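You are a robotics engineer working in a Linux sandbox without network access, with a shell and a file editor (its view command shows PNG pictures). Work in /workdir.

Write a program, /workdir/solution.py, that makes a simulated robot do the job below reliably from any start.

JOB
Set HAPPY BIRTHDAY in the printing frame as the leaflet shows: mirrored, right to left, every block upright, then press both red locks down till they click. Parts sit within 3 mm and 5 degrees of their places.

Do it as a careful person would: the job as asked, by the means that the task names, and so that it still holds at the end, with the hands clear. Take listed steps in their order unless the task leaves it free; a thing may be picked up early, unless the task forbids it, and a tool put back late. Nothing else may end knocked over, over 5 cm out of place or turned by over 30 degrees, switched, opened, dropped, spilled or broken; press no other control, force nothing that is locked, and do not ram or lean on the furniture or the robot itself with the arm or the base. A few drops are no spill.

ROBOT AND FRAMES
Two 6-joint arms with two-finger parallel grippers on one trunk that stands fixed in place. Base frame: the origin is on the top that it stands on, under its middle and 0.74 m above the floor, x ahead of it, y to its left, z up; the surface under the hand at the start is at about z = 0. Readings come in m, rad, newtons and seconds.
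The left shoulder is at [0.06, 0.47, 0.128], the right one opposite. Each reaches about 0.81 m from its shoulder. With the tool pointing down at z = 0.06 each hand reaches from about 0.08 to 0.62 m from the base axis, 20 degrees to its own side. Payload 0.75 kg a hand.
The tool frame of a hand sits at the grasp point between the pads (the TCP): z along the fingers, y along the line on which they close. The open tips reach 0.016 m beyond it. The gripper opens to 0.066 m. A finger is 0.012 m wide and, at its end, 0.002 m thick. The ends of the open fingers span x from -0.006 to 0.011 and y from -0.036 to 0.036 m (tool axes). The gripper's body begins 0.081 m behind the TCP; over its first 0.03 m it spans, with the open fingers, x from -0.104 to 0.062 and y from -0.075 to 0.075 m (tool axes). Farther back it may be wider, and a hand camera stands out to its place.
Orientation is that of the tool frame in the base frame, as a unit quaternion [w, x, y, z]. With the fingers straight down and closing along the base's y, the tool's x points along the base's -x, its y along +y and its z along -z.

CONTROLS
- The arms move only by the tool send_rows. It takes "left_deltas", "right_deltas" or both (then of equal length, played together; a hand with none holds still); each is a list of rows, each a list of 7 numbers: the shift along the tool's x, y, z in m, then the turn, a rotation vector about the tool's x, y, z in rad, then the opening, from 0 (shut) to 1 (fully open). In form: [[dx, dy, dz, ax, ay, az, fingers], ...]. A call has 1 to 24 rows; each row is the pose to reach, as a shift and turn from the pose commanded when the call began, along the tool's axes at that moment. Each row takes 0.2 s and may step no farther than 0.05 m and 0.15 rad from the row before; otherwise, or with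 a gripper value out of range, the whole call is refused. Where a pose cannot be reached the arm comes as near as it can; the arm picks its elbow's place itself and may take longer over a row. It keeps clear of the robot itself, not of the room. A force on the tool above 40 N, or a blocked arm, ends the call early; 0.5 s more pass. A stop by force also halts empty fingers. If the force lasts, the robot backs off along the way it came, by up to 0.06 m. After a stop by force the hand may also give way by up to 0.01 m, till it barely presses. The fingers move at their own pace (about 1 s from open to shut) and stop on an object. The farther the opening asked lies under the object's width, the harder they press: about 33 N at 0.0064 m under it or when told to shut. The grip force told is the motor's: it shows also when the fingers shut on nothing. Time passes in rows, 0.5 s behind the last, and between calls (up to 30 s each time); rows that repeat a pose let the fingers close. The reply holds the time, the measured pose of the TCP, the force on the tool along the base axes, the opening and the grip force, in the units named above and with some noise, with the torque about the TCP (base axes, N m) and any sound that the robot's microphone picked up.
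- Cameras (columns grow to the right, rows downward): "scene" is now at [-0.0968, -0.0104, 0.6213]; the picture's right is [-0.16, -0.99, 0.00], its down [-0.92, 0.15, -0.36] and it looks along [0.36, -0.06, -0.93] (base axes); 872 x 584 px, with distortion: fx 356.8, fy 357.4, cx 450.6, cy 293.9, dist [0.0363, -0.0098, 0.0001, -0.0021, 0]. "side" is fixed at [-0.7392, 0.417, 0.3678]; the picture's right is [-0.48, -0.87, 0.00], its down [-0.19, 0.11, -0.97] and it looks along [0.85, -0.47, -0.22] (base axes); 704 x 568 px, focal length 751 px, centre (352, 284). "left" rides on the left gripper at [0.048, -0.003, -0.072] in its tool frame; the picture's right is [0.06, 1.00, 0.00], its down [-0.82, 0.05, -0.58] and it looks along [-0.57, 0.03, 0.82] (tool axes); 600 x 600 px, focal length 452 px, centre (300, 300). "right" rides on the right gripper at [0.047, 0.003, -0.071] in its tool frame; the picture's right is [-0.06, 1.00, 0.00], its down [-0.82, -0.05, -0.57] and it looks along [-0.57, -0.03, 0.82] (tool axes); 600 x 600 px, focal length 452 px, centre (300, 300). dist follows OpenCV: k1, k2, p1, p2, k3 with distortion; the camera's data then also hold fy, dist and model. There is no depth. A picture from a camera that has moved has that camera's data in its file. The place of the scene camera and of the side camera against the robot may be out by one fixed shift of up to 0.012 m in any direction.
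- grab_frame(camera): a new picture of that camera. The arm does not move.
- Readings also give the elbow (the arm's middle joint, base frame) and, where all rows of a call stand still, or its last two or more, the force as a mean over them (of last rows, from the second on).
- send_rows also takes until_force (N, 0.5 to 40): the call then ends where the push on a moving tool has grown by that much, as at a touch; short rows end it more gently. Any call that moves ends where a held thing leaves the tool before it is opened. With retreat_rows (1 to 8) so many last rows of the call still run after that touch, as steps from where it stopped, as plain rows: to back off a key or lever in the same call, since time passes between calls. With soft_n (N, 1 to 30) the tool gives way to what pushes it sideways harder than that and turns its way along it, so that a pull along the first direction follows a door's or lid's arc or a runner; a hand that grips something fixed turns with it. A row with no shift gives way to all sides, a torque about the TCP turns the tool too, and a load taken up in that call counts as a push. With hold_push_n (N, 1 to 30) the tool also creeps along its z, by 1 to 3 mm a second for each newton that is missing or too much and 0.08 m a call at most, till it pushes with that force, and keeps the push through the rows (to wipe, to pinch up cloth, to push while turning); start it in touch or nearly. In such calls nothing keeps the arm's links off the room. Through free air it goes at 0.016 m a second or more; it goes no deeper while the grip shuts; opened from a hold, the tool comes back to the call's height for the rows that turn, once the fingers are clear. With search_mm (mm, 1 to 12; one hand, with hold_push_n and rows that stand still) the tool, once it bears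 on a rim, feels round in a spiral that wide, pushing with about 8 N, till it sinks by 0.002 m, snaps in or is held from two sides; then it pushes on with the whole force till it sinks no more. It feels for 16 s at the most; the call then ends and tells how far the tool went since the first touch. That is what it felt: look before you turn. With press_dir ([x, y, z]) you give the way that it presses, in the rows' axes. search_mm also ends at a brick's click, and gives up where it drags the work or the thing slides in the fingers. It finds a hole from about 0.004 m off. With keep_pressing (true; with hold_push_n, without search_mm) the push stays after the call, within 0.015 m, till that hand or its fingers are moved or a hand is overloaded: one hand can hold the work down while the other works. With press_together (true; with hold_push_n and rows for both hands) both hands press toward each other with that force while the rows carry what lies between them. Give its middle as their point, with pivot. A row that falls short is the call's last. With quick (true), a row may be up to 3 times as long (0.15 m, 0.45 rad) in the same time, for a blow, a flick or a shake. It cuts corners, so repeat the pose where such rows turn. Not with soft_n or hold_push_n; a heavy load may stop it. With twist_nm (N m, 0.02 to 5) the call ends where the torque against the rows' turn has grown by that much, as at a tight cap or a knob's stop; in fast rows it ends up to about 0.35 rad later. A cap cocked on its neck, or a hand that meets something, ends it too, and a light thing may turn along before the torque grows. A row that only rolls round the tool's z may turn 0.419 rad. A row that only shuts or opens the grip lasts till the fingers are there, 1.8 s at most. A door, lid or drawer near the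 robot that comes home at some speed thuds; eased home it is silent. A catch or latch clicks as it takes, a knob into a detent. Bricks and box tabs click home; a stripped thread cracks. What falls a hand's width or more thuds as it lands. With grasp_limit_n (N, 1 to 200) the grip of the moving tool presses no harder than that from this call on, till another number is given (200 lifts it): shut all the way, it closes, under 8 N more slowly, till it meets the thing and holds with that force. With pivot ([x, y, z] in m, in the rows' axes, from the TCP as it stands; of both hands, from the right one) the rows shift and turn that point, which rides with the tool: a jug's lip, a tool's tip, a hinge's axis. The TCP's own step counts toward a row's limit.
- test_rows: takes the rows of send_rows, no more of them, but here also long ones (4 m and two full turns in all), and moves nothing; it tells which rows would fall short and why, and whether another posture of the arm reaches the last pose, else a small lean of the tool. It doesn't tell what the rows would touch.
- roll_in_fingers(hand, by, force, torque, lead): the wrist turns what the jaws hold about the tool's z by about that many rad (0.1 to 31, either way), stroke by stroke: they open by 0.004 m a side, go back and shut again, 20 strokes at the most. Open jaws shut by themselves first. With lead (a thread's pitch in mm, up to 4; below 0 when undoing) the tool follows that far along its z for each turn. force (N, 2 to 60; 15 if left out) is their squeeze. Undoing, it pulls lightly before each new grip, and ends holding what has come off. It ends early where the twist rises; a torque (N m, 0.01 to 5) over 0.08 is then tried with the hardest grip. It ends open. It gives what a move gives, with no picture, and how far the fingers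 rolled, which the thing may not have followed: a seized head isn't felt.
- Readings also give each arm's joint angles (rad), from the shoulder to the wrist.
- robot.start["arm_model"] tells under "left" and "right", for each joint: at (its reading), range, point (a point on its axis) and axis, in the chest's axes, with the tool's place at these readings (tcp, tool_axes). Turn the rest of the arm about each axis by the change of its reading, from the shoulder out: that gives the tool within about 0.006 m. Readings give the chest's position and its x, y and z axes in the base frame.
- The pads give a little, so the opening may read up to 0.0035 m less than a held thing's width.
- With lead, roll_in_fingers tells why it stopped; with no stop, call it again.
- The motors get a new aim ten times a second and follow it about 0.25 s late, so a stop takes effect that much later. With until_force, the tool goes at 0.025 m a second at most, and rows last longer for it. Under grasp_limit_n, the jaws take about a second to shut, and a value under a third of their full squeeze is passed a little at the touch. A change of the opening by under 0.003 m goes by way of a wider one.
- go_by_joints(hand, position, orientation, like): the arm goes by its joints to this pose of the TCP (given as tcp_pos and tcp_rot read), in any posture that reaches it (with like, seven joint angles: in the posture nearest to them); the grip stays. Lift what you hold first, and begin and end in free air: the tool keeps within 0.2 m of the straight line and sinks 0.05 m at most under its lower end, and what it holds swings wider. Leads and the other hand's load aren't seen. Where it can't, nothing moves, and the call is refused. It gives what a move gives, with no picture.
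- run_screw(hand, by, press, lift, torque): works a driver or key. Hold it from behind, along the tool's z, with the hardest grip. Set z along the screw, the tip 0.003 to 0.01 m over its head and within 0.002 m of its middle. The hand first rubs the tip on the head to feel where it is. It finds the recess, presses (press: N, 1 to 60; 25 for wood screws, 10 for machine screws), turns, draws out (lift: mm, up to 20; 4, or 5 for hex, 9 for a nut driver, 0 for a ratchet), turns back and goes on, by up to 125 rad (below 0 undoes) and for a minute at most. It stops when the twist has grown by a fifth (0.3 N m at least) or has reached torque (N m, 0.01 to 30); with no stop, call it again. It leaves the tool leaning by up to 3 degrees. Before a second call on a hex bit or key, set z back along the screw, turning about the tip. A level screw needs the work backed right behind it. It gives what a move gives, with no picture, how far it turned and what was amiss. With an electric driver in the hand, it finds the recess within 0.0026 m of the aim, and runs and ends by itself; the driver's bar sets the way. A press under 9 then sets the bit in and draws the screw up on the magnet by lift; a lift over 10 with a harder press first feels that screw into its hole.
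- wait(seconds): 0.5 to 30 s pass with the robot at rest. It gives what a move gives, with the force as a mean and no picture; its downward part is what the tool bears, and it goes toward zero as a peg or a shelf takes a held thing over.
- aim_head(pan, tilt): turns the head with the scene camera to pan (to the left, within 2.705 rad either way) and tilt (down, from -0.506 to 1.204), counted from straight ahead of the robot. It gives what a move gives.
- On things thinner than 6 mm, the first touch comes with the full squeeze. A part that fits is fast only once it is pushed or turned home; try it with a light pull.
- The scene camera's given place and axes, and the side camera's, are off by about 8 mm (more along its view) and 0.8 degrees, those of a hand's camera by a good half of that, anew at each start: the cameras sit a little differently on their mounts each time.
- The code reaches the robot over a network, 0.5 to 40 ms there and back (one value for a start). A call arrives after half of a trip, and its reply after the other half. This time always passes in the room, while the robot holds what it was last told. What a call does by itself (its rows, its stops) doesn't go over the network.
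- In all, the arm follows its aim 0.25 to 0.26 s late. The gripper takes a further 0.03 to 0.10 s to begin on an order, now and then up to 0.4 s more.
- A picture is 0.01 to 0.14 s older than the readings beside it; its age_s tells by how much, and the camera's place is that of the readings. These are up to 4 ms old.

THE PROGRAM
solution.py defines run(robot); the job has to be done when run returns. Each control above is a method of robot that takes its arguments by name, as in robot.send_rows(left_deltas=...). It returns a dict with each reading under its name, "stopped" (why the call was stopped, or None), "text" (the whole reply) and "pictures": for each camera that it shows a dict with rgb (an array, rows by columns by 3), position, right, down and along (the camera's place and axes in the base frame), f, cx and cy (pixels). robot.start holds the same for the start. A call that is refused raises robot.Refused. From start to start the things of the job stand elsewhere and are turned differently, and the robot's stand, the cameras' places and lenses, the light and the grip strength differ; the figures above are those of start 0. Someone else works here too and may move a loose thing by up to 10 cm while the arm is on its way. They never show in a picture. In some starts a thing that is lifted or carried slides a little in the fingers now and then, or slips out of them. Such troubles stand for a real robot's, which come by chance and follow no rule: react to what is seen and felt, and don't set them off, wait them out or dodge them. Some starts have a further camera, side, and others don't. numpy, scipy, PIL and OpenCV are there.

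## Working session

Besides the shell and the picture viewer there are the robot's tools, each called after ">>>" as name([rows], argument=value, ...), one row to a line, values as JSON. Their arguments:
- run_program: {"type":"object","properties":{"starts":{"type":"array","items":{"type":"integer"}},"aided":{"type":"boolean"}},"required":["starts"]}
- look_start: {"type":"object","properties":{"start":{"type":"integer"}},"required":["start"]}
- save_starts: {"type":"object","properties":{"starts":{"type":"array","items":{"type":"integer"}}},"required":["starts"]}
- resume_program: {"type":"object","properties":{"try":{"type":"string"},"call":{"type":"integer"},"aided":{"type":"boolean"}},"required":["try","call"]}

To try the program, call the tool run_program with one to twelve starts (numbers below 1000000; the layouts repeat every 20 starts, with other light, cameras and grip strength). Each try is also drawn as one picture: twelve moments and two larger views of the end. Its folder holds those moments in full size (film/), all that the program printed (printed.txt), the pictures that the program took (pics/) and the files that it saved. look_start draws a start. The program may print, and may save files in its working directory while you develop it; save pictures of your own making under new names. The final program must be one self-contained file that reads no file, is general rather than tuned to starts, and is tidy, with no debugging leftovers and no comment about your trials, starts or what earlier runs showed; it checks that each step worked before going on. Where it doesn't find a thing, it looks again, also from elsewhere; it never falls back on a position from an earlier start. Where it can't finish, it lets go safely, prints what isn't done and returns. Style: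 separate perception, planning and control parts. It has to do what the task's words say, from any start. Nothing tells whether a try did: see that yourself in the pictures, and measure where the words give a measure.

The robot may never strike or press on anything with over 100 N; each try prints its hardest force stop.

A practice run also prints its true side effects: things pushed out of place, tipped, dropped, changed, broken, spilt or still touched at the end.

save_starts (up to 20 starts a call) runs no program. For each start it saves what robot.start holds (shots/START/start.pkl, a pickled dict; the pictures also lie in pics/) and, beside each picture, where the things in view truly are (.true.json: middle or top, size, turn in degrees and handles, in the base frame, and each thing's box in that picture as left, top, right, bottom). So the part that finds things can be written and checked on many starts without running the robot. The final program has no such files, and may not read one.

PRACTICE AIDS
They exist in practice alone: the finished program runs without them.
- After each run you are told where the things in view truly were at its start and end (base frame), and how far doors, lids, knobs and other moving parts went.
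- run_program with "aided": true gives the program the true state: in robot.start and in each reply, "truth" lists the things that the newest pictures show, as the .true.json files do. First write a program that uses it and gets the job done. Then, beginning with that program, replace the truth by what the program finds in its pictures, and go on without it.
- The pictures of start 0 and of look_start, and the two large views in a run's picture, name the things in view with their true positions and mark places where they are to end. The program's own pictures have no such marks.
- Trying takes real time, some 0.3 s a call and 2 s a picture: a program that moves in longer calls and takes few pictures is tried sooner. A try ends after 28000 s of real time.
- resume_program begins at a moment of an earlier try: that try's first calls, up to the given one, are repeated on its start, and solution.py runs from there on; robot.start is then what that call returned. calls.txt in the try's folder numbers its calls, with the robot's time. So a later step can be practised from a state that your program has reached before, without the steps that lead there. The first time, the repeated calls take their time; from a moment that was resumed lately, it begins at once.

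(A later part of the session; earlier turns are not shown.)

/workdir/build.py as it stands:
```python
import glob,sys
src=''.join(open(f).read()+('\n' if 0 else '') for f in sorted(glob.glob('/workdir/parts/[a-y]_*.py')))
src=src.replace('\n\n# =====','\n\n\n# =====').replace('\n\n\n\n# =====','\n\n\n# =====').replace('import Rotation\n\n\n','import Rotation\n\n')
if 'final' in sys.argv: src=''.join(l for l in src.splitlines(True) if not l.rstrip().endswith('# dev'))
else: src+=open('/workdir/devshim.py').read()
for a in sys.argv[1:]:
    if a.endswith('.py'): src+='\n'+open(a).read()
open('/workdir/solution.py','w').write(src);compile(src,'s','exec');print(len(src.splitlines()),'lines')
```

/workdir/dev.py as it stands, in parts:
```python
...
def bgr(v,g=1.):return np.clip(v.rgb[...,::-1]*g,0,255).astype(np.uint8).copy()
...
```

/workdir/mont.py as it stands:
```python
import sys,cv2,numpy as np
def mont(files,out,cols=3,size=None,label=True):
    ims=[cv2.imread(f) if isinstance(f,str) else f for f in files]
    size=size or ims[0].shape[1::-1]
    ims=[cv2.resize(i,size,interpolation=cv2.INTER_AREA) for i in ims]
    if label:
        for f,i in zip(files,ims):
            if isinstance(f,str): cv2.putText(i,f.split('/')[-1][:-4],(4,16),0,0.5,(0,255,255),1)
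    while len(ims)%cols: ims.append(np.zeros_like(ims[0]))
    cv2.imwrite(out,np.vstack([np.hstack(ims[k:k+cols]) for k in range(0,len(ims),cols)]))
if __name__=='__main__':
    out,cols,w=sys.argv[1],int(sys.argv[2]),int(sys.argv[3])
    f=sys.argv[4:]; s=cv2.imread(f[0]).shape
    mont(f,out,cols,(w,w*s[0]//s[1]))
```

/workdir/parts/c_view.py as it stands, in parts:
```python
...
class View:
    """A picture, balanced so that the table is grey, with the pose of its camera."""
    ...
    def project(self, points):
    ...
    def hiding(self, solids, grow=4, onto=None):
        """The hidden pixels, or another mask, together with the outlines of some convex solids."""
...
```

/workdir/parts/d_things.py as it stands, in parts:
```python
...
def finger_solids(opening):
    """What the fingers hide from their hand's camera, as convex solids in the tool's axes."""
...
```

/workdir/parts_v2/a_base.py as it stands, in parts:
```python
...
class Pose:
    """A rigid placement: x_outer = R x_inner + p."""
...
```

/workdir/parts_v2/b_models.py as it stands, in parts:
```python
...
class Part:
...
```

```bash
cd /workdir; cat parts/h_job.py; cat devshim.py
```

```text
# ======================================================================================================
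# The job
# ======================================================================================================

SURVEY_HEIGHT = 160.0
ENTRY_HEIGHT = 20.0  # of a part's foot, just over the channel's rim
ENTRY_GAP = 4.5  # between a part and its neighbour as it is lowered
SNUG = 1.8  # how far a block is pushed on after it has met its neighbour
MOST_TRIES, MOST_SETBACKS = 12, 30  # for one slot; for the whole job


class Job:
    def __init__(self, robot):
        self.robot = robot
        self.arms = [Arm(robot, "left"), Arm(robot, "right")]
        self.arm = self.arms[0]  # the one at work; the other rests
        self.slots = lay_out()
        self.loose = []
        self.vacated = []  # where parts have stood: level spots to put one down on
        self.last_seen = {}  # by kind: where a part was when it was last handled

    @property
    def frame(self):
        return self.arm.frame

    @property
    def set_parts(self):
        return [slot.part.within(self.frame) for slot in self.slots if slot.part]

    def surroundings(self, arm, but=None):
        set_parts = [slot.part.within(arm.frame) for slot in self.slots if slot.part]
        return Surroundings(arm.frame, set_parts + [part for part in self.loose if part is not but])

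    def use(self, arm):
        if arm is not self.arm:
            self.arm.park()
            self.arm = arm
        return arm

    def arm_for(self, spot):
        return self.use(self.arms[int(spot[1] < 0)] if abs(spot[1]) > 40 else self.arm)

    # ---- getting to know the table -------------------------------------------------------------------

    def scene(self):
        picture = self.robot.grab_frame(camera="scene")["pictures"]["scene"]
        return View(picture, white=white_of(picture))

    def prepare(self):
        for arm in self.arms:
            x, y, z = arm.tool.p
            arm.move(Pose(arm.tool.R, vec(200, arm.sign * max(330, abs(y)), max(z, 220))), give=30)
            arm.move(rest_pose(arm.sign), give=30)
            arm.park()
        scene = self.scene()
        spots, frame = search_spots(scene), next(iter(spot_frames(scene)), None)
        for arm in self.arms:
            frame = arm.frame = self.calibrate(self.use(arm), frame or self.locate_frame(arm))
            for spot in spots:
                if spot[1] * arm.sign > 0:
                    self.survey_from(spot)

    def locate_frame(self, arm, guesses=()):
        """The frame's pose, as a hand sees it from high over the middle of the table."""
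        for x, y in [guess.p[:2] for guess in guesses] + [(170, 0), (240, 0), (120, 0), (200, 60), (200, -60)]:
            arm.travel(viewpoint(vec(x, y, 0), SURVEY_HEIGHT, arm.heading))
            view = arm.look()
            fit = find_frame(view, guesses, [part.corners for part in self.set_parts + self.loose])
            if fit:
                return Pose.at(*fit.pose.p[:2], 0, fit.pose.yaw)
        raise Setback("the printing frame isn't in sight")

    def calibrate(self, arm, frame):
        """Find the camera's mount by the fingers, then the joints' errors and the frame's pose by the frame."""
        given_mount, mounts, sightings = arm.body.mount, [], []
        for number in range(16):
            arm.travel(calibration_pose(frame, arm.sign, number))
            picture = arm.snap()
            mount = fit_mount(picture, given_mount, arm.width)
            if mount:
                mounts.append((given_mount.inv @ mount).step)
                arm.body.mount = given_mount @ Pose.from_step(np.median(mounts, 0))
            view = arm.view_of(picture)
            fit = find_frame(view, [frame] if sightings else [])
            if not fit:
                frame = self.locate_frame(arm) if number % 4 in (0, 3) else frame
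                continue
            if np.linalg.norm(fit.pose.p - frame.p) > 12:  # it has been moved, so the earlier sightings are void
                sightings = []
            sightings.append((arm.joints, view.pose.inv @ fit.pose, fit.information))
            body, seen, misfit = calibrate(arm.body, sightings)
            note("calib", len(sightings), len(mounts), body.offsets / DEG, body.flange.p, seen.p, seen.yaw / DEG, misfit)  # dev
            if misfit > 1.5:
                sightings = []
                continue
            arm.body, frame = body, seen
            if len(sightings) >= 4 and len(mounts) >= 2:
                return frame
        raise Setback(f"the {arm.side} hand's camera doesn't make out the frame")

    def survey(self, view):
        """Bring the list of loose parts up to date with a picture."""
        seen = find_parts(view, self.set_parts)
        kept = [old for old in self.loose if not in_plain_sight(view, old.pose(full_height(old.kind) * UP))
                and all(new.distance_to(old.middle[None]) > 3 for new in seen)]
        self.loose = kept + seen

    def survey_from(self, spot):
        arm = self.arm_for(spot)
        arm.travel(viewpoint(spot, SURVEY_HEIGHT, arm.heading))
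        self.survey(arm.look())

    def find(self, kind):
        """Search till every part of a kind that is still to be set is known."""
        def spots():
            if kind in self.last_seen:
                yield from (self.last_seen[kind] + vec(x, y, 0) for x, y in ((0, 0), (70, 0), (-70, 0), (0, 80), (0, -80)))
            self.arm.park()
            yield from sorted(search_spots(self.scene()), key=lambda spot: -spot[1] * self.arm.sign)
            yield from sweep_spots()

        search = spots()
        while sum(part.kind == kind for part in self.loose) < sum(s.kind == kind and not s.part for s in self.slots):
            spot = next(search, None)
            if spot is None:
                raise Setback(f"a {kind} is nowhere in sight")
            self.survey_from(spot)

    def watch(self, arm):
        """Look at the frame, and at the part in the fingers if there is one."""
        view, tool, things = arm.look(), arm.tool, self.set_parts + self.loose
        if arm.load:
            seen = fit_held(view, arm.load.within(tool), tool, self.frame)
            if not seen:
                raise Setback(f"the {arm.load.kind} isn't held as it should be")
            arm.load, things = seen.within(tool.inv), things + [seen]
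        fit = fit_frame(view, self.frame, [part.corners for part in things])
        if not fit:
            raise Setback("the frame doesn't show where it was")
        arm.frame = fit.pose
        return view

    def sits_well(self, view, slot):
        """Measure the part in a slot anew, if the picture shows it; whether it is in its place."""
        neighbours = [other.part.within(self.frame) for other in self.slots if other.part and other is not slot]
        boxes = [(part.pose, part_corners(part.kind)) for part in neighbours if slot.kind == LOCK]
        foot = FRAME_FLOOR + (LOCK_TRAVEL if slot.kind == LOCK and not slot.pressed else 0)
        expected = Part(slot.kind, self.frame @ Pose.at(slot.place.p[0], slot.part.pose.p[1], foot))
        seen = confirm(view, expected, boxes + [(self.frame, FRAME_BOX)])
        note("SET", str(slot), seen and degs((slot.place.inv @ self.frame.inv @ seen.pose).step))  # dev
        if seen:
            slot.part = seen.within(self.frame.inv)
        return seen is not None and slot.holds(slot.part)

    def inspect(self, slots):
        """Look at some filled slots, the doubtful ones twice.

        A part that doesn't sit well no longer counts as set, nor do those after it in its row.
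        """
        for height, aslant in ((100, 0), (75, 15 * DEG)):
            for slot in slots:
                if slot in slots:
                    spot = self.frame(slot.place.p + vec(-slot.place.p[0] * 0.8, 0, GLYPH_TOP))
                    self.arm.travel(viewpoint(spot, height, self.arm.heading + self.frame.yaw / 2 + aslant))
                    view = self.watch(self.arm)
                    in_sight = [s for s in slots if in_plain_sight(view, self.frame(s.place(GLYPH_TOP * UP))) or s is slot]
                    slots = [s for s in slots if not (s in in_sight and self.sits_well(view, s))]
        for faulty in slots:
            row = [slot for slot in self.slots if slot.row == faulty.row and slot.part]
            if faulty in row and not any(slot.pressed for slot in row):
                print(f"The {faulty} doesn't sit right.")
                for slot in row[row.index(faulty):]:
                    self.loose.append(slot.part.within(self.frame))
                    slot.part = None
        return not slots

    # ---- taking and setting a part -------------------------------------------------------------------

    def free_spot(self, arm, part):
        """The vacated spot with the most room that is handy for an arm."""
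        others = [other for other in self.loose if other is not part]

        def merit(spot):
            room = min([other.distance_to(spot[None]) for other in others] + [60.0])
            return room - abs(np.linalg.norm((spot - arm.chain.points[1])[:2]) - 300) / 10

        return max(self.vacated or [np.r_[part.middle[:2], part.bottom]], key=merit)

    def plan(self, arms, part, slot):
        """Straight into the slot if there is one and a way, else by a detour over a free spot."""
        direct = (setting_plans(arm, part, slot, self.surroundings(arm, part)) for arm in arms if slot)
        detours = (detour_plans(arm, part, self.free_spot(arm, part), self.surroundings(arm, part)) for arm in arms)
        plan = best_plan(itertools.chain(*direct), part) or best_plan(itertools.chain(*detours), part)
        if not plan:
            raise Setback(f"the {part.kind} can't be gripped as it lies")
        note("plan", part.kind, plan.arm.side, plan.cost, plan.opening, "lean", np.arccos(-plan.held.R[2, 2]) / DEG, plan.detour and degs(plan.detour.step))  # dev
        return plan

    def pick(self, part, slot):
        """Take a part up, after two more looks at it on the way down."""
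        self.last_seen[part.kind] = part.middle
        plan = self.plan(self.arms, part, slot)
        arm = self.use(plan.arm)
        arm.travel(backed(part.pose @ plan.held.inv, 70))
        self.survey(arm.look())
        again = [new for new in self.loose if new.kind == part.kind and np.linalg.norm(new.middle - part.middle) < 15]
        if not again:
            raise Setback(f"the {part.kind} is no longer where it was")
        part = again[0]
        plan = self.plan([arm], part, slot)
        arm.opening = plan.opening
        arm.move(backed(part.pose @ plan.held.inv, 23))
        seen = confirm(arm.look(), part)
        self.loose.remove(part)
        if not seen:
            raise Setback(f"the {part.kind} is no longer where it was")
        resting, askew = squared_up(seen.pose.R)
        part = seen.turned_to(resting) if askew < 5 * DEG else seen
        grasp = part.pose @ plan.held.inv
        side = (plan.opening - plan.width) / 2
        arm.settle(backed(grasp, 23), (2.5, side / 3, 4, 2, 2, 2))
        arm.move(grasp, pace=GENTLE, give=5)
        arm.settle(grasp, (1.2, 1.2, 0.9, 1.5, 1.5, 1.5))
        held = arm.tool.inv @ part.pose
        arm.grip()
        note("  width", arm.width, arm.reading[arm.side + "_grasp_force"], held.p)  # dev
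        if abs(arm.width - plan.width) > 2.5:
            raise Setback(f"the fingers didn't get hold of the {part.kind}")
        arm.load = Part(part.kind, Pose(plan.held.R, plan.held.p + (held.p - plan.held.p) * (1, 0, 1)))
        if part.bottom < TRAY_TOP + 2.5 and part.pose.tilt < DEG and not on_frame(part, self.frame, 30):
            self.vacated.append(np.r_[part.middle[:2], part.bottom])
        self.lift(arm)
        return plan

    def lift(self, arm):
        bottom = arm.load.within(arm.tool).bottom
        arm.move(arm.tool.shifted(UP * max(CARRY_HEIGHT - bottom, 10 if bottom < 38 else 0)), pace=GENTLE)

    def put_down(self, arm, pose):
        part, width = Part(arm.load.kind, pose), arm.width
        tool = pose @ arm.load.pose.inv
        arm.move(tool.shifted(UP * (CARRY_HEIGHT - part.bottom)))
        arm.move(tool.shifted(6 * UP), pace=GENTLE)
        arm.move(tool, pace=CREEP)
        arm.let_go(width + 10)
        resting = part.turned_to(squared_up(pose.R)[0])
        self.loose.append(resting.within(Pose.at(z=part.bottom - resting.bottom)))
        arm.move(backed(arm.tool, 35), pace=GENTLE)

    def insert(self, arm, slot):
        """Lower the held part into the channel beside its place, push it home, let go and look at it."""
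        def tool_for(aside, z):
            return self.frame @ Pose.at(slot.place.p[0], slot.place.p[1] + aside, z) @ arm.load.pose.inv

        def foot():
            return arm.load.within(self.frame.inv @ arm.tool).pose.p - slot.place.p + FRAME_FLOOR * UP

        is_lock, clicks = slot.kind == LOCK, arm.clicks
        gap, gap_tolerance = (0.0, 0.55) if is_lock else (ENTRY_GAP - 1, 2.0)
        arm.move(tool_for(gap + 3 if is_lock else ENTRY_GAP, CARRY_HEIGHT))
        self.watch(arm)
        home = tool_for(0, FRAME_FLOOR)
        if strain(arm.body, home) == np.inf or self.surroundings(arm).room(home, arm.width, FRAME_TOP - 0.5) < -1:
            raise Setback(f"the {slot.kind} has slid too far in the fingers")
        arm.settle(tool_for(gap + 3 if is_lock else ENTRY_GAP, CARRY_HEIGHT), (2, 2, 4, 2, 2, 2))
        for _ in range(4):
            arm.move(tool_for(gap + 3 if is_lock else ENTRY_GAP, ENTRY_HEIGHT), pace=GENTLE)
            self.watch(arm)
            arm.settle(tool_for(gap, ENTRY_HEIGHT), (gap_tolerance, 0.45, 2.0, 1.0, 1.5, 0.6))
            aside = foot()[1]
            arm.move(tool_for(aside, 12.0), pace=CREEP)
            note("  entered", foot())  # dev
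            if foot()[2] < 14.5:
                break
        else:
            raise Setback(f"the {slot.kind} doesn't go into the channel")
        if is_lock:
            arm.move(tool_for(0, FRAME_FLOOR + LOCK_TRAVEL), pace=CREEP)
        else:
            arm.move(tool_for(aside, FRAME_FLOOR + 0.8), tool_for(-SNUG, FRAME_FLOOR + 0.8), pace=CREEP)
        note("  home", foot(), arm.reading[arm.side + "_force"])  # dev
        slot.part, slot.pressed = arm.load.within(self.frame.inv @ arm.tool), is_lock and arm.clicks > clicks
        arm.let_go(DEPTH + 9)
        arm.move(arm.rise_to(58), pace=GENTLE)
        if not self.sits_well(self.watch(arm), slot):
            self.inspect([slot])

    def fill(self, slot):
        """Take one step toward filling a slot. What lies loose on the frame is cleared off it first."""
        self.find(slot.kind)
        in_the_way = [part for part in self.loose if on_frame(part, self.frame)]
        if in_the_way:
            plan = self.pick(max(in_the_way, key=lambda part: part.middle[1] + 10 * (part.bottom > 12) * part.bottom), None)
        else:
            parts = [part for part in self.loose if part.kind == slot.kind]
            plan = self.pick(min(parts, key=lambda part: (part.pose.tilt < 0.2, part.middle[1])), slot)
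        if plan.detour:
            self.put_down(plan.arm, plan.detour)
        else:
            self.insert(plan.arm, slot)

    def press(self, slot):
        """Press a lock down with the shut fingers, harder and harder, till it clicks."""
        def tips_at(height):
            tips = hand_down(*slot.part.pose.p[:2], FRAME_FLOOR + LOCK_HEIGHT + height, arm.heading)
            return self.frame @ tips @ Pose.at(*-PAD_END)

        def proud():
            return (self.frame.inv @ arm.tool)(PAD_END)[2] - FRAME_FLOOR - LOCK_HEIGHT

        arm = self.use(self.arms[0])
        arm.travel(tips_at(30))
        self.watch(arm)
        arm.opening = 0.0
        arm.move(tips_at(10), pace=CREEP)
        arm.settle(tips_at(10), (1, 1.5, 2, 2, 2, 2))
        clicks = arm.clicks
        arm.move(tips_at(0), pace=CREEP)
        while arm.clicks == clicks and arm.reading[f"{arm.side}_force"][2] < 25:
            if proud() < -3:
                raise Setback(f"the fingers missed the {slot}")
            arm.send([arm.commanded.shifted(-2.5 * UP)] * 3)
            note("  pressing", (self.frame.inv @ arm.tool)(PAD_END), arm.reading[f"{arm.side}_force"])  # dev
        note("PRESSED", arm.clicks - clicks, proud())  # dev
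        slot.pressed = arm.clicks > clicks or proud() < LOCK_TRAVEL / 3
        arm.move(tips_at(30), pace=GENTLE)
        if not slot.pressed:
            raise Setback(f"the {slot} doesn't go down")

    # ---- the whole of it -----------------------------------------------------------------------------

    def free_hand(self):
        """Put down what the hand holds and take the hand up."""
        arm = self.arm
        if arm.load:
            self.last_seen[arm.load.kind] = arm.load.within(arm.tool).middle
        if arm.load and arm.width > 8:
            self.lift(arm)
            spot = self.free_spot(arm, arm.load.within(arm.tool))
            self.put_down(arm, min(ways_down(arm, arm.load, spot, self.frame), key=lambda way: way[0])[1])
        elif arm.opening == 0 and arm.width > 8:
            arm.let_go(min(arm.width + 9, FULL_OPENING))
        arm.load = None
        arm.move(arm.rise_to(60), pace=GENTLE, give=20)

    def take_stock(self):
        """See anew where the frame is, and that all in it sits well."""
        self.arm.frame = self.locate_frame(self.arm, [self.frame])
        return self.inspect([slot for slot in self.slots if slot.part])

    def next_slot(self):
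        """The first slot without its part, or else the first lock that isn't pressed."""
        empty = [slot for slot in self.slots if not slot.part]
        return next(iter(empty + [slot for slot in self.slots if slot.kind == LOCK and not slot.pressed]), None)

    def work(self):
        self.prepare()
        setbacks, shaken, inspected = 0, False, False
        while slot := self.next_slot():
            if slot.tries >= MOST_TRIES or setbacks >= MOST_SETBACKS:
                raise Setback(f"the {slot} doesn't work out")
            try:
                if shaken or slot.kind == LOCK and not inspected:
                    self.free_hand()
                    self.take_stock()
                    shaken, inspected = False, slot.kind == LOCK
                else:
                    slot.tries += 1
                    (self.press if slot.part else self.fill)(slot)
            except Setback as setback:
                print(f"{slot}: {setback}")
                note("SETBACK", str(slot), setback)  # dev
                setbacks, shaken = setbacks + 1, True
        if not self.take_stock():
            print("The last look leaves a doubt whether all sits well.")

    def finish(self):
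        try:
            self.free_hand()
            self.arm.park()
        except Setback as setback:
            print(f"The {self.arm.side} hand isn't back at rest: {setback}")
        undone = [f"set the {slot}" for slot in self.slots if not slot.part]
        undone += [f"press the {slot}" for slot in self.slots if slot.kind == LOCK and not slot.pressed]
        print("Not done: " + "; ".join(undone) if undone else "Both rows are set and locked.")


def run(robot):
    job = Job(robot)
    try:
        job.work()
    except Setback as setback:
        print(f"Giving up: {setback}")
    job.finish()


# ---- development only
import pickle as _pk, traceback as _tb
TRACE, CALLS = [], []
np.set_printoptions(precision=2, suppress=True, linewidth=250)
def degs(s): return np.r_[s[:3], s[3:] / DEG]
def _fmt(a):
    if isinstance(a, (float, np.floating)): return "%.2f" % a
    if isinstance(a, np.ndarray): return "[" + " ".join("%.1f" % x for x in a.ravel()) + "]"
    if isinstance(a, (list, tuple)): return "(" + " ".join(_fmt(x) for x in a) + ")"
    return str(a)
NOTES = []
def note(*a):
    NOTES.append("%d: " % len(CALLS) + " ".join(_fmt(x) for x in a))
    if globals().get("ECHO"): print(NOTES[-1])
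class Recorder:
    def __init__(s, robot): s._r = robot; s.start = robot.start; s.Refused = robot.Refused; s.count = 0
    def __getattr__(s, name):
        def call(**kw):
            try: r = getattr(s._r, name)(**kw)
            except s.Refused as e:
                CALLS.append((name, kw, dict(refused=str(e)))); raise
            s.count += 1
            keep = dict(r)
            if keep.get("pictures"): keep["pictures"] = {k: {**p, "rgb": cv2.imencode(".png", p["rgb"])[1]} for k, p in keep["pictures"].items()} if not globals().get("ECHO") else None
            CALLS.append((name, kw, keep)); return r
        return call
_run = run
def run(robot):
    try: _run(Recorder(robot))
    except Exception: _tb.print_exc(); print(_tb.format_exc()[-1500:])
    if not globals().get("ECHO"):
        _pk.dump(dict(start=dict(robot.start), calls=CALLS, trace=TRACE), open("rec.pkl", "wb")); open("notes.txt", "w").write("\n".join(NOTES) + "\n")
class Resumed:
    """replays the first calls of a recorded run, then goes on with the live robot"""
    def __init__(s, live, run, upto):
        d = _pk.load(open("/workdir/runs/%s/rec.pkl" % run, "rb")); s.start = d["start"]; s.calls = d["calls"][:upto]; s.k = 0; s.live = live; s.Refused = live.Refused
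    def __getattr__(s, name):
        def call(**kw):
            if s.k >= len(s.calls): return getattr(s.live, name)(**kw)
            n, k, r = s.calls[s.k]; s.k += 1
            assert n == name, ("diverged", s.k, n, name)
            if "refused" in r: raise s.Refused(r["refused"])
            r = dict(r)
            if r.get("pictures"): r["pictures"] = {c: {**p, "rgb": cv2.imdecode(p["rgb"], 1)} for c, p in r["pictures"].items()}
            return r
        return call
```

```bash
cd /workdir; cat dev.py x5.py ed.py; cat t30.py; ls runs/016*
```

```text
import pickle,glob,json,time,sys,os
for f in sorted(glob.glob('/workdir/parts/[a-y]_*.py'))+['/workdir/devshim.py']:exec(compile(open(f).read(),f,'exec'))
ECHO=True
from mont import mont
def bgr(v,g=1.):return np.clip(v.rgb[...,::-1]*g,0,255).astype(np.uint8).copy()
def dots(im,v,P,c=(0,255,0),r=1):
    for p in v.project(P):cv2.circle(im,tuple(np.round(np.clip(p,-9999,9999)*16).astype(int)),int(16*r),c,-1,cv2.LINE_AA,4)
class End(BaseException):pass
class Replay:
    class Refused(Exception):pass
    def __init__(s,run,stop=10**9):
        d=pickle.load(open(glob.glob(f'/workdir/runs/{run}/rec.pkl')[0],'rb'));s.start=d['start'];s.calls=d['calls'];s.k=0;s.stop=stop
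    def __getattr__(s,name):
        def call(**kw):
            if s.k>=min(len(s.calls),s.stop):raise End
            n,k,r=s.calls[s.k]
            if n!=name or k.get('camera')!=kw.get('camera'):print('replay diverged at',s.k,n,name);raise End
            s.k+=1
            if 'refused' in r:raise s.Refused(r['refused'])
            r=dict(r)
            if r.get('pictures'):r['pictures']={c:{**p,'rgb':cv2.imdecode(p['rgb'],1)} for c,p in r['pictures'].items()}
            return r
        return call
def pic(run,call):
    d=pickle.load(open(f'/workdir/runs/{run}/rec.pkl','rb'))
    out=[]
    for c in np.atleast_1d(call):
        p=list(d['calls'][c-1][2]['pictures'].values())[0];out.append(cv2.imdecode(p['rgb'],1)[...,::-1].copy())
    return out
def _run(robot):
    job = Job(robot); job.prepare()
    rng = np.random.RandomState(int(abs(job.frame.p[0] * 1000)) % 1000)
    for slot in job.slots[:3]: job.fill(slot)
    log = []
    F = lambda x, y: job.frame(vec(x, y, 0))
    order = [("R", 1, None), ("P", 1, None), ("Y", 1, None), ("P", 1, lambda: F(-15, -75)), ("lock", 1, lambda: F(20, -125)), ("H", 1, lambda: F(20, -45)),
             ("I", 0, None), ("B", 0, None), ("T", 0, lambda: F(-10, 60)), ("D", 0, lambda: F(110, 30)), ("candles", 0, None), ("Y", 0, lambda: F(-10, 140)), ("A", 0, lambda: F(15, 10)), ("E", 0, None)]
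    for kind, side, where in order:
        try:
            c = [p for p in job.loose if p.kind == kind and p.pose.tilt < .1 and not getattr(p, "dropped", 0)]
            part = min(c, key=lambda p: p.middle[1] * (1 if side else -1))
            spot = part.middle * (1, 1, 0)
            plan = job.pick(part, job.slots[4]); arm = plan.arm
            spot = where() if where else spot + rng.randn(3) * (4, 4, 0)
            load = arm.load.within(arm.tool)
            R = turn(rng.uniform(-.6, .6) * UP) @ turn(rng.uniform(.45, .6) * turn(rng.uniform(0, 6.3) * UP)[:, 0]) @ load.pose.R
            goal = load.turned_to(R); goal = goal.within(Pose.at(*(spot + 52 * UP - np.r_[goal.middle[:2], goal.bottom])))
            tool = goal.pose @ arm.load.pose.inv
            arm.move(arm.tool.shifted(20 * UP), Pose(arm.tool.R, tool.p), tool, give=30); arm.let_go(50)
            arm.move(arm.rise_to(90), give=30)
            arm.travel(viewpoint(spot, SURVEY_HEIGHT, arm.heading)); p = arm.snap(); views = [(robot.count, arm.tool, arm.body.mount, arm.white, arm.width)]
            name = {"candles": "candle"}.get(kind, "letter " + kind.lower())
            t = [x for x in CALLS[-1][2].get("truth", []) if x["name"].startswith(name)]
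            t = min(t, key=lambda x: np.linalg.norm(np.array(x["centre"][:2]) * 1000 - spot[:2]), default=None)
            if t and np.linalg.norm(np.array(t["centre"][:2]) * 1000 - spot[:2]) < 70: spot = np.array(t["centre"]) * 1000
            else: t = None
            for aslant, back in ((-45, .55), (0, .15), (45, .55)):
                h = arm.heading + aslant * DEG; d = back * (100 + 71 - 20) - 47
                x, y = spot[:2] + d * vec(np.cos(h), np.sin(h))
                arm.travel(hand_down(max(x, 120 if abs(y) < 160 else 20), np.clip(y, -340, 340), 100, h)); arm.snap()
                views.append((robot.count, arm.tool, arm.body.mount, arm.white, arm.width))
            print(kind, t and (t["centre"], t["tilt"]))
            log.append(dict(kind=kind, truth=t, spot=spot, side=arm.side, frame=(arm.frame.R, arm.frame.p), known=[(p.kind, p.pose.R, p.pose.p) for p in job.loose + job.set_parts],
                            views=[(c, T.R, T.p, M.R, M.p, w, o) for c, T, M, w, o in views]))
        except (Setback, ValueError) as e:
            print(kind, "skipped", e)
            try: job.free_hand()
            except Setback: pass
    _pk.dump(log, open("drops.pkl", "wb")); job.arm.park()
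def sub(p,*pairs):
    p='/workdir/parts/'+p;s=open(p).read()
    for a,b in pairs:
        assert a in s,(p,a)
        s=s.replace(a,b)
    open(p,'w').write(s)
def between(p,a,b,new):
    p='/workdir/parts/'+p;s=open(p).read();i=s.index(a);j=s.index(b,i) if b else len(s)
    open(p,'w').write(s[:i]+new+s[j:])
exec(open('dev.py').read())
R=Replay('005_start0');R.count=0;job=Job(R);job.frame=Pose.at(185,13,0,-4*DEG)
for kind,pose,k in(('lock',Pose.at(120,-305,8,.05),-2),('B',Pose.at(55,300,8,.1),7),('P',Pose.at(54,-325,8,-.1),3),('Y',Pose.at(243,-235,8,.1),5),('P',Pose.at(120,-235,8,3.0),3),('P',Pose.at(120,-235,8,1.5),3),('P',Pose(turn(vec(np.pi/2,0,0)),vec(120,-235,17.5)),3),('I',Pose(turn(vec(0,np.pi/2,0)),vec(120,235,20.5)),8),('A',Pose(turn(vec(0,np.pi,0)),vec(120,235,31)),2)):
    t=time.time();p=Part(kind,pose);job.vacated=[vec(120,-235,8),vec(115,240,8)]
    pl=job.plan(job.arms,p,job.slots[k]);print('   ',round(time.time()-t,2),'wrist',(pose@pl.held.inv)(vec(0,0,-195))-pose.p, pl.detour and (pl.detour.R[2].round(2),(pl.detour@pl.held.inv)(vec(0,0,-195))-pl.detour.p))
runs/016_start13:
calls.txt
drops.pkl
film
film.png
notes.txt
pics
printed.txt
rec.pkl
solution.py

runs/016_start17:
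calls.txt
film
film.png
notes.txt
pics
printed.txt
rec.pkl
solution.py

runs/016_start3:
calls.txt
drops.pkl
film
film.png
notes.txt
pics
printed.txt
rec.pkl
solution.py
```

```bash
cd /workdir; cat > dropdata.py <<'E'
exec(open('/workdir/dev.py').read())
def load_drops(runs=('016_start3','016_start13')):
    out=[]
    for run in runs:
        rec=pickle.load(open(f'/workdir/runs/{run}/rec.pkl','rb'))
        for e in pickle.load(open(f'/workdir/runs/{run}/drops.pkl','rb')):
            vs=[]
            for c,TR,Tp,MR,Mp,w,o in e['views']:
                p=dict(list(rec['calls'][c-1][2]['pictures'].values())[0]);p['rgb']=cv2.imdecode(p['rgb'],1)
                T=Pose(TR,Tp);v=View(p,T@Pose(MR,Mp),w);v.hidden=v.hiding([T(s) for s in finger_solids(o)],grow=6);vs.append(v)
            e['V']=vs;e['run']=run;e['frame']=Pose(*e['frame']);e['known']=[Part(k,Pose(R,p)) for k,R,p in e['known']];out.append(e)
    return out
def crop(v,spot,half=45,size=200,im=None):
    c=v.project(spot);r=half*v.focal[0]/np.linalg.norm(spot-v.pose.p);s=size/2/r
    return cv2.warpAffine(bgr(v) if im is None else im,np.array([[s,0,size/2-s*c[0]],[0,s,size/2-s*c[1]]]),(size,size),flags=cv2.INTER_LINEAR)
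E
cat > t40.py <<'E'
exec(open('dropdata.py').read())
D=load_drops()
rows=[]
for i,e in enumerate(D):
    t=e['truth'];print(i,e['run'],e['kind'],t and (np.round(np.array(t['centre'])*1000),t.get('tilt'),t.get('yaw')),e['spot'])
    sp=e['spot']*(1,1,0)+(0,0,18)
    r=np.hstack([crop(v,sp,40,160) for v in e['V']]);cv2.putText(r,f"{i} {e['kind']}",(3,14),0,.5,(0,255,0),1);rows.append(r)
while len(rows)%3:rows.append(rows[0]*0)
n=len(rows)//3
cv2.imwrite('v/drops.png',np.hstack([np.vstack(rows[k*n:k*n+n]) for k in range(3)]))
E
python3 t40.py
```

```text
0 016_start3 R (array([  88., -150.,   20.]), 180, -111.0) [  88. -150.   20.]
1 016_start3 P (array([  86., -298.,   18.]), 90, 111.0) [  86. -298.   18.]
2 016_start3 Y (array([ 254., -179.,   19.]), 90, 130.0) [ 254. -179.   19.]
3 016_start3 P (array([125., -47.,  22.]), 85, 169.0) [125. -47.  22.]
4 016_start3 lock None [ 166.63 -125.88    0.28]
5 016_start3 H (array([175., -52.,  20.]), 0, -97.0) [175. -52.  20.]
6 016_start3 I (array([118., 230.,  14.]), 90, -123.0) [118. 230.  14.]
7 016_start3 B (array([ 88., 276.,  18.]), 90, 142.0) [ 88. 276.  18.]
8 016_start3 T (array([158.,  72.,  29.]), 0, -106.0) [158.  72.  29.]
9 016_start3 D None [262.59  15.58   0.  ]
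10 016_start3 A (array([178.,   5.,  24.]), 31, -98.0) [178.   5.  24.]
11 016_start3 E None [176.28 172.54   0.  ]
12 016_start13 R None [ 107.18 -168.07    0.  ]
13 016_start13 P (array([  38., -300.,   21.]), 90, -92.0) [  38. -300.   21.]
14 016_start13 Y None [ 233.46 -228.2     0.  ]
15 016_start13 P (array([160., -62.,  20.]), 114, -173.0) [160. -62.  20.]
16 016_start13 lock None [ 213.05 -110.45   -0.01]
17 016_start13 H (array([208., -39.,  20.]), 0, -77.0) [208. -39.  20.]
18 016_start13 I (array([111., 254.,  14.]), 90, 66.0) [111. 254.  14.]
19 016_start13 B None [ 42.47 308.37   0.  ]
20 016_start13 T (array([137.,  56.,  24.]), 29, -89.0) [137.  56.  24.]
21 016_start13 D None [260.99  51.96   0.  ]
22 016_start13 candles None [107.8  307.33   0.  ]
23 016_start13 Y None [121.03 135.1    0.  ]
24 016_start13 A (array([194.,  19.,  24.]), 30, -66.0) [194.  19.  24.]
25 016_start13 E None [152.07 178.49   0.  ]
```

View /workdir/v/drops.png

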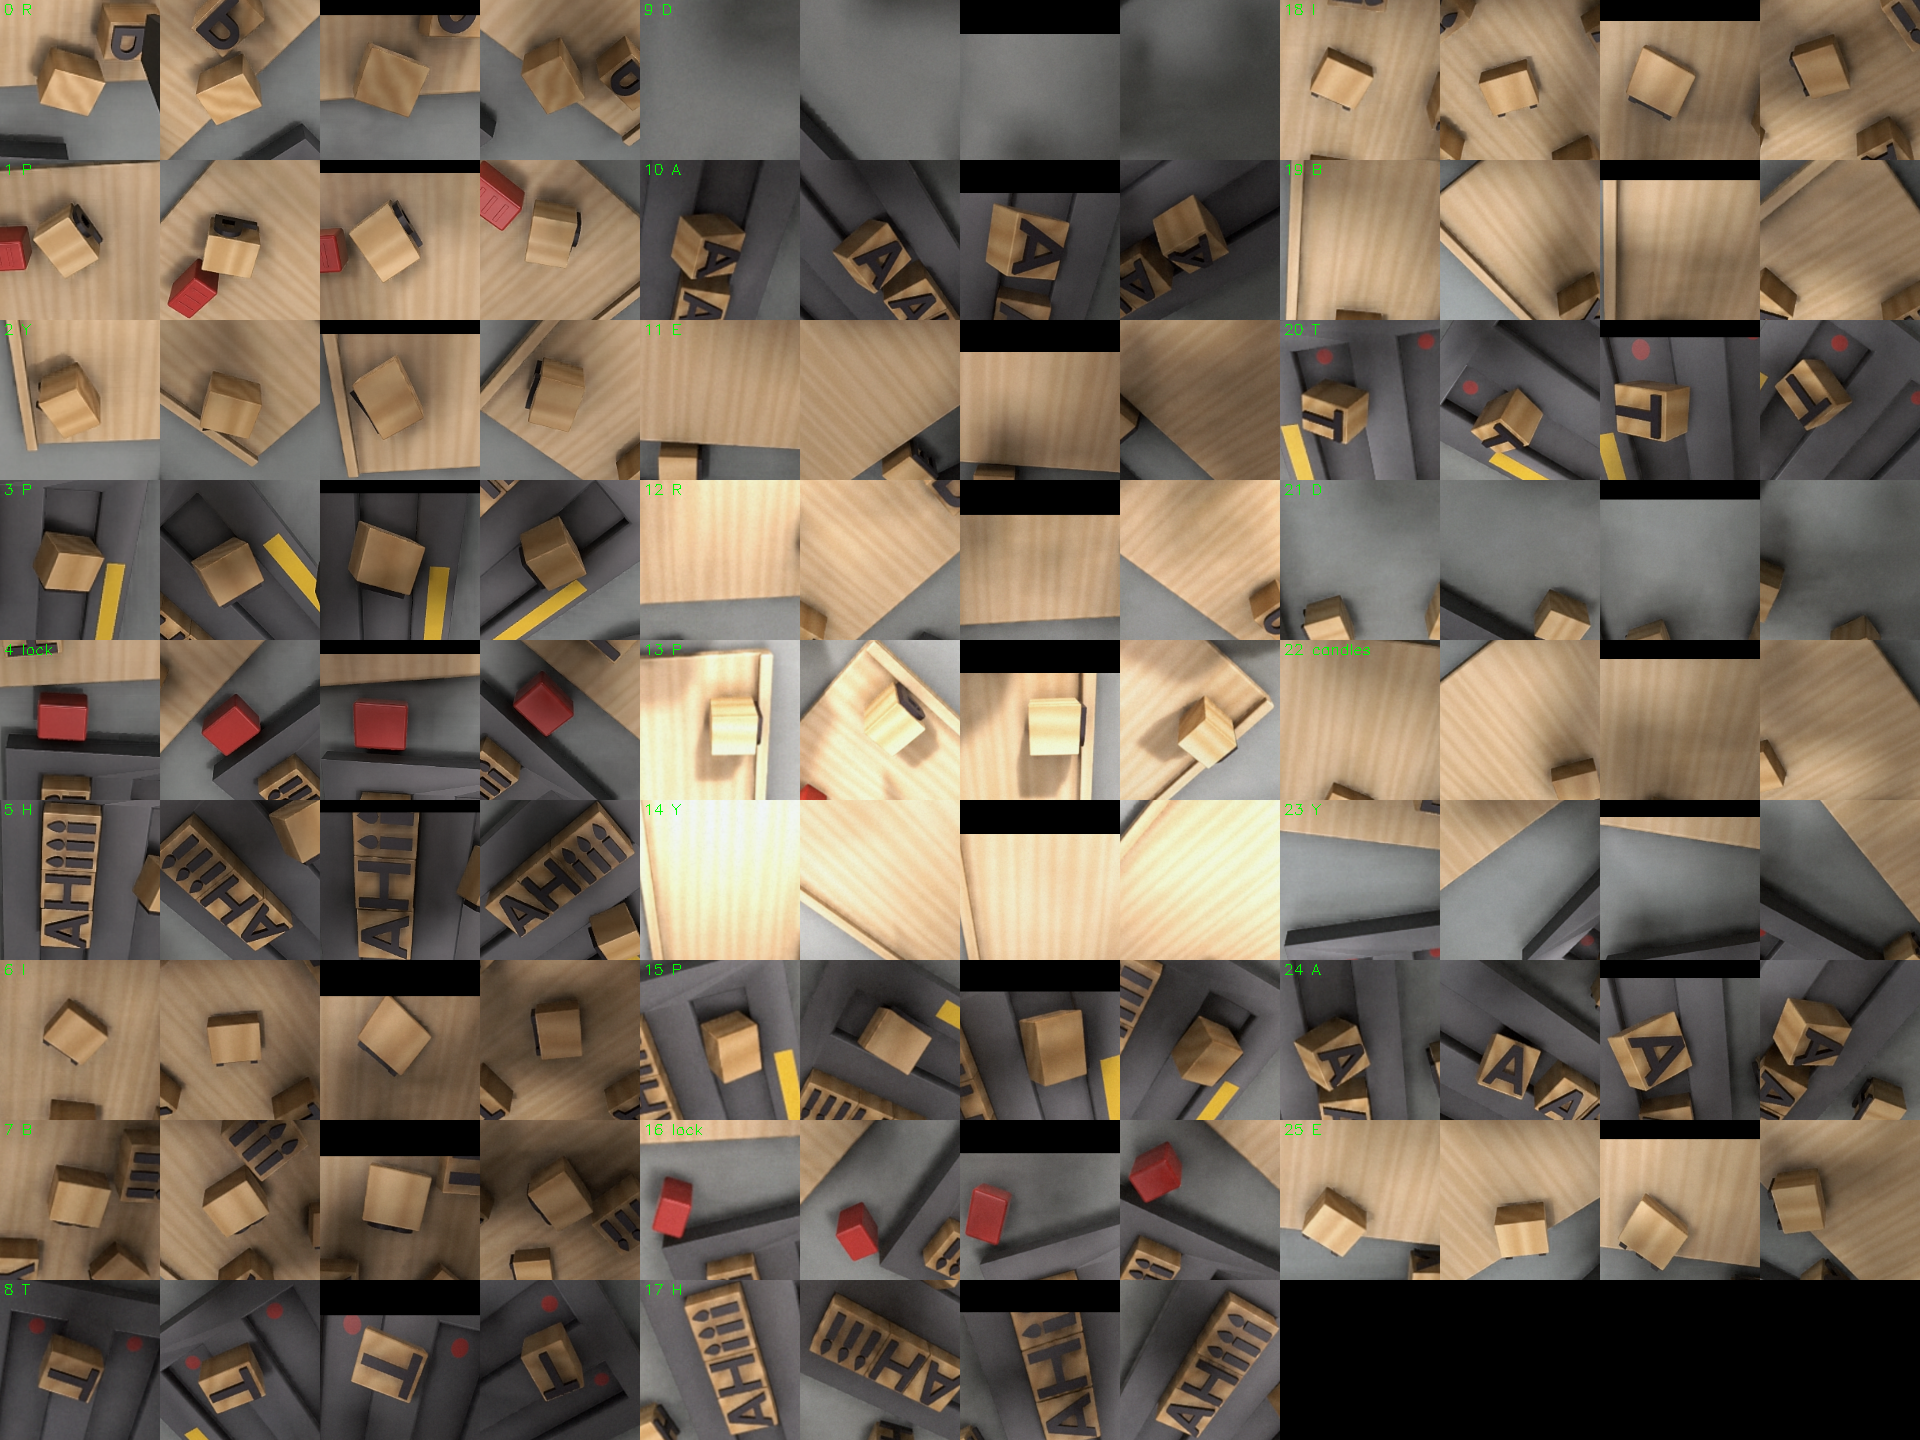

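```bash
cd /workdir; python3 build.py
```

```text
1713 lines
```

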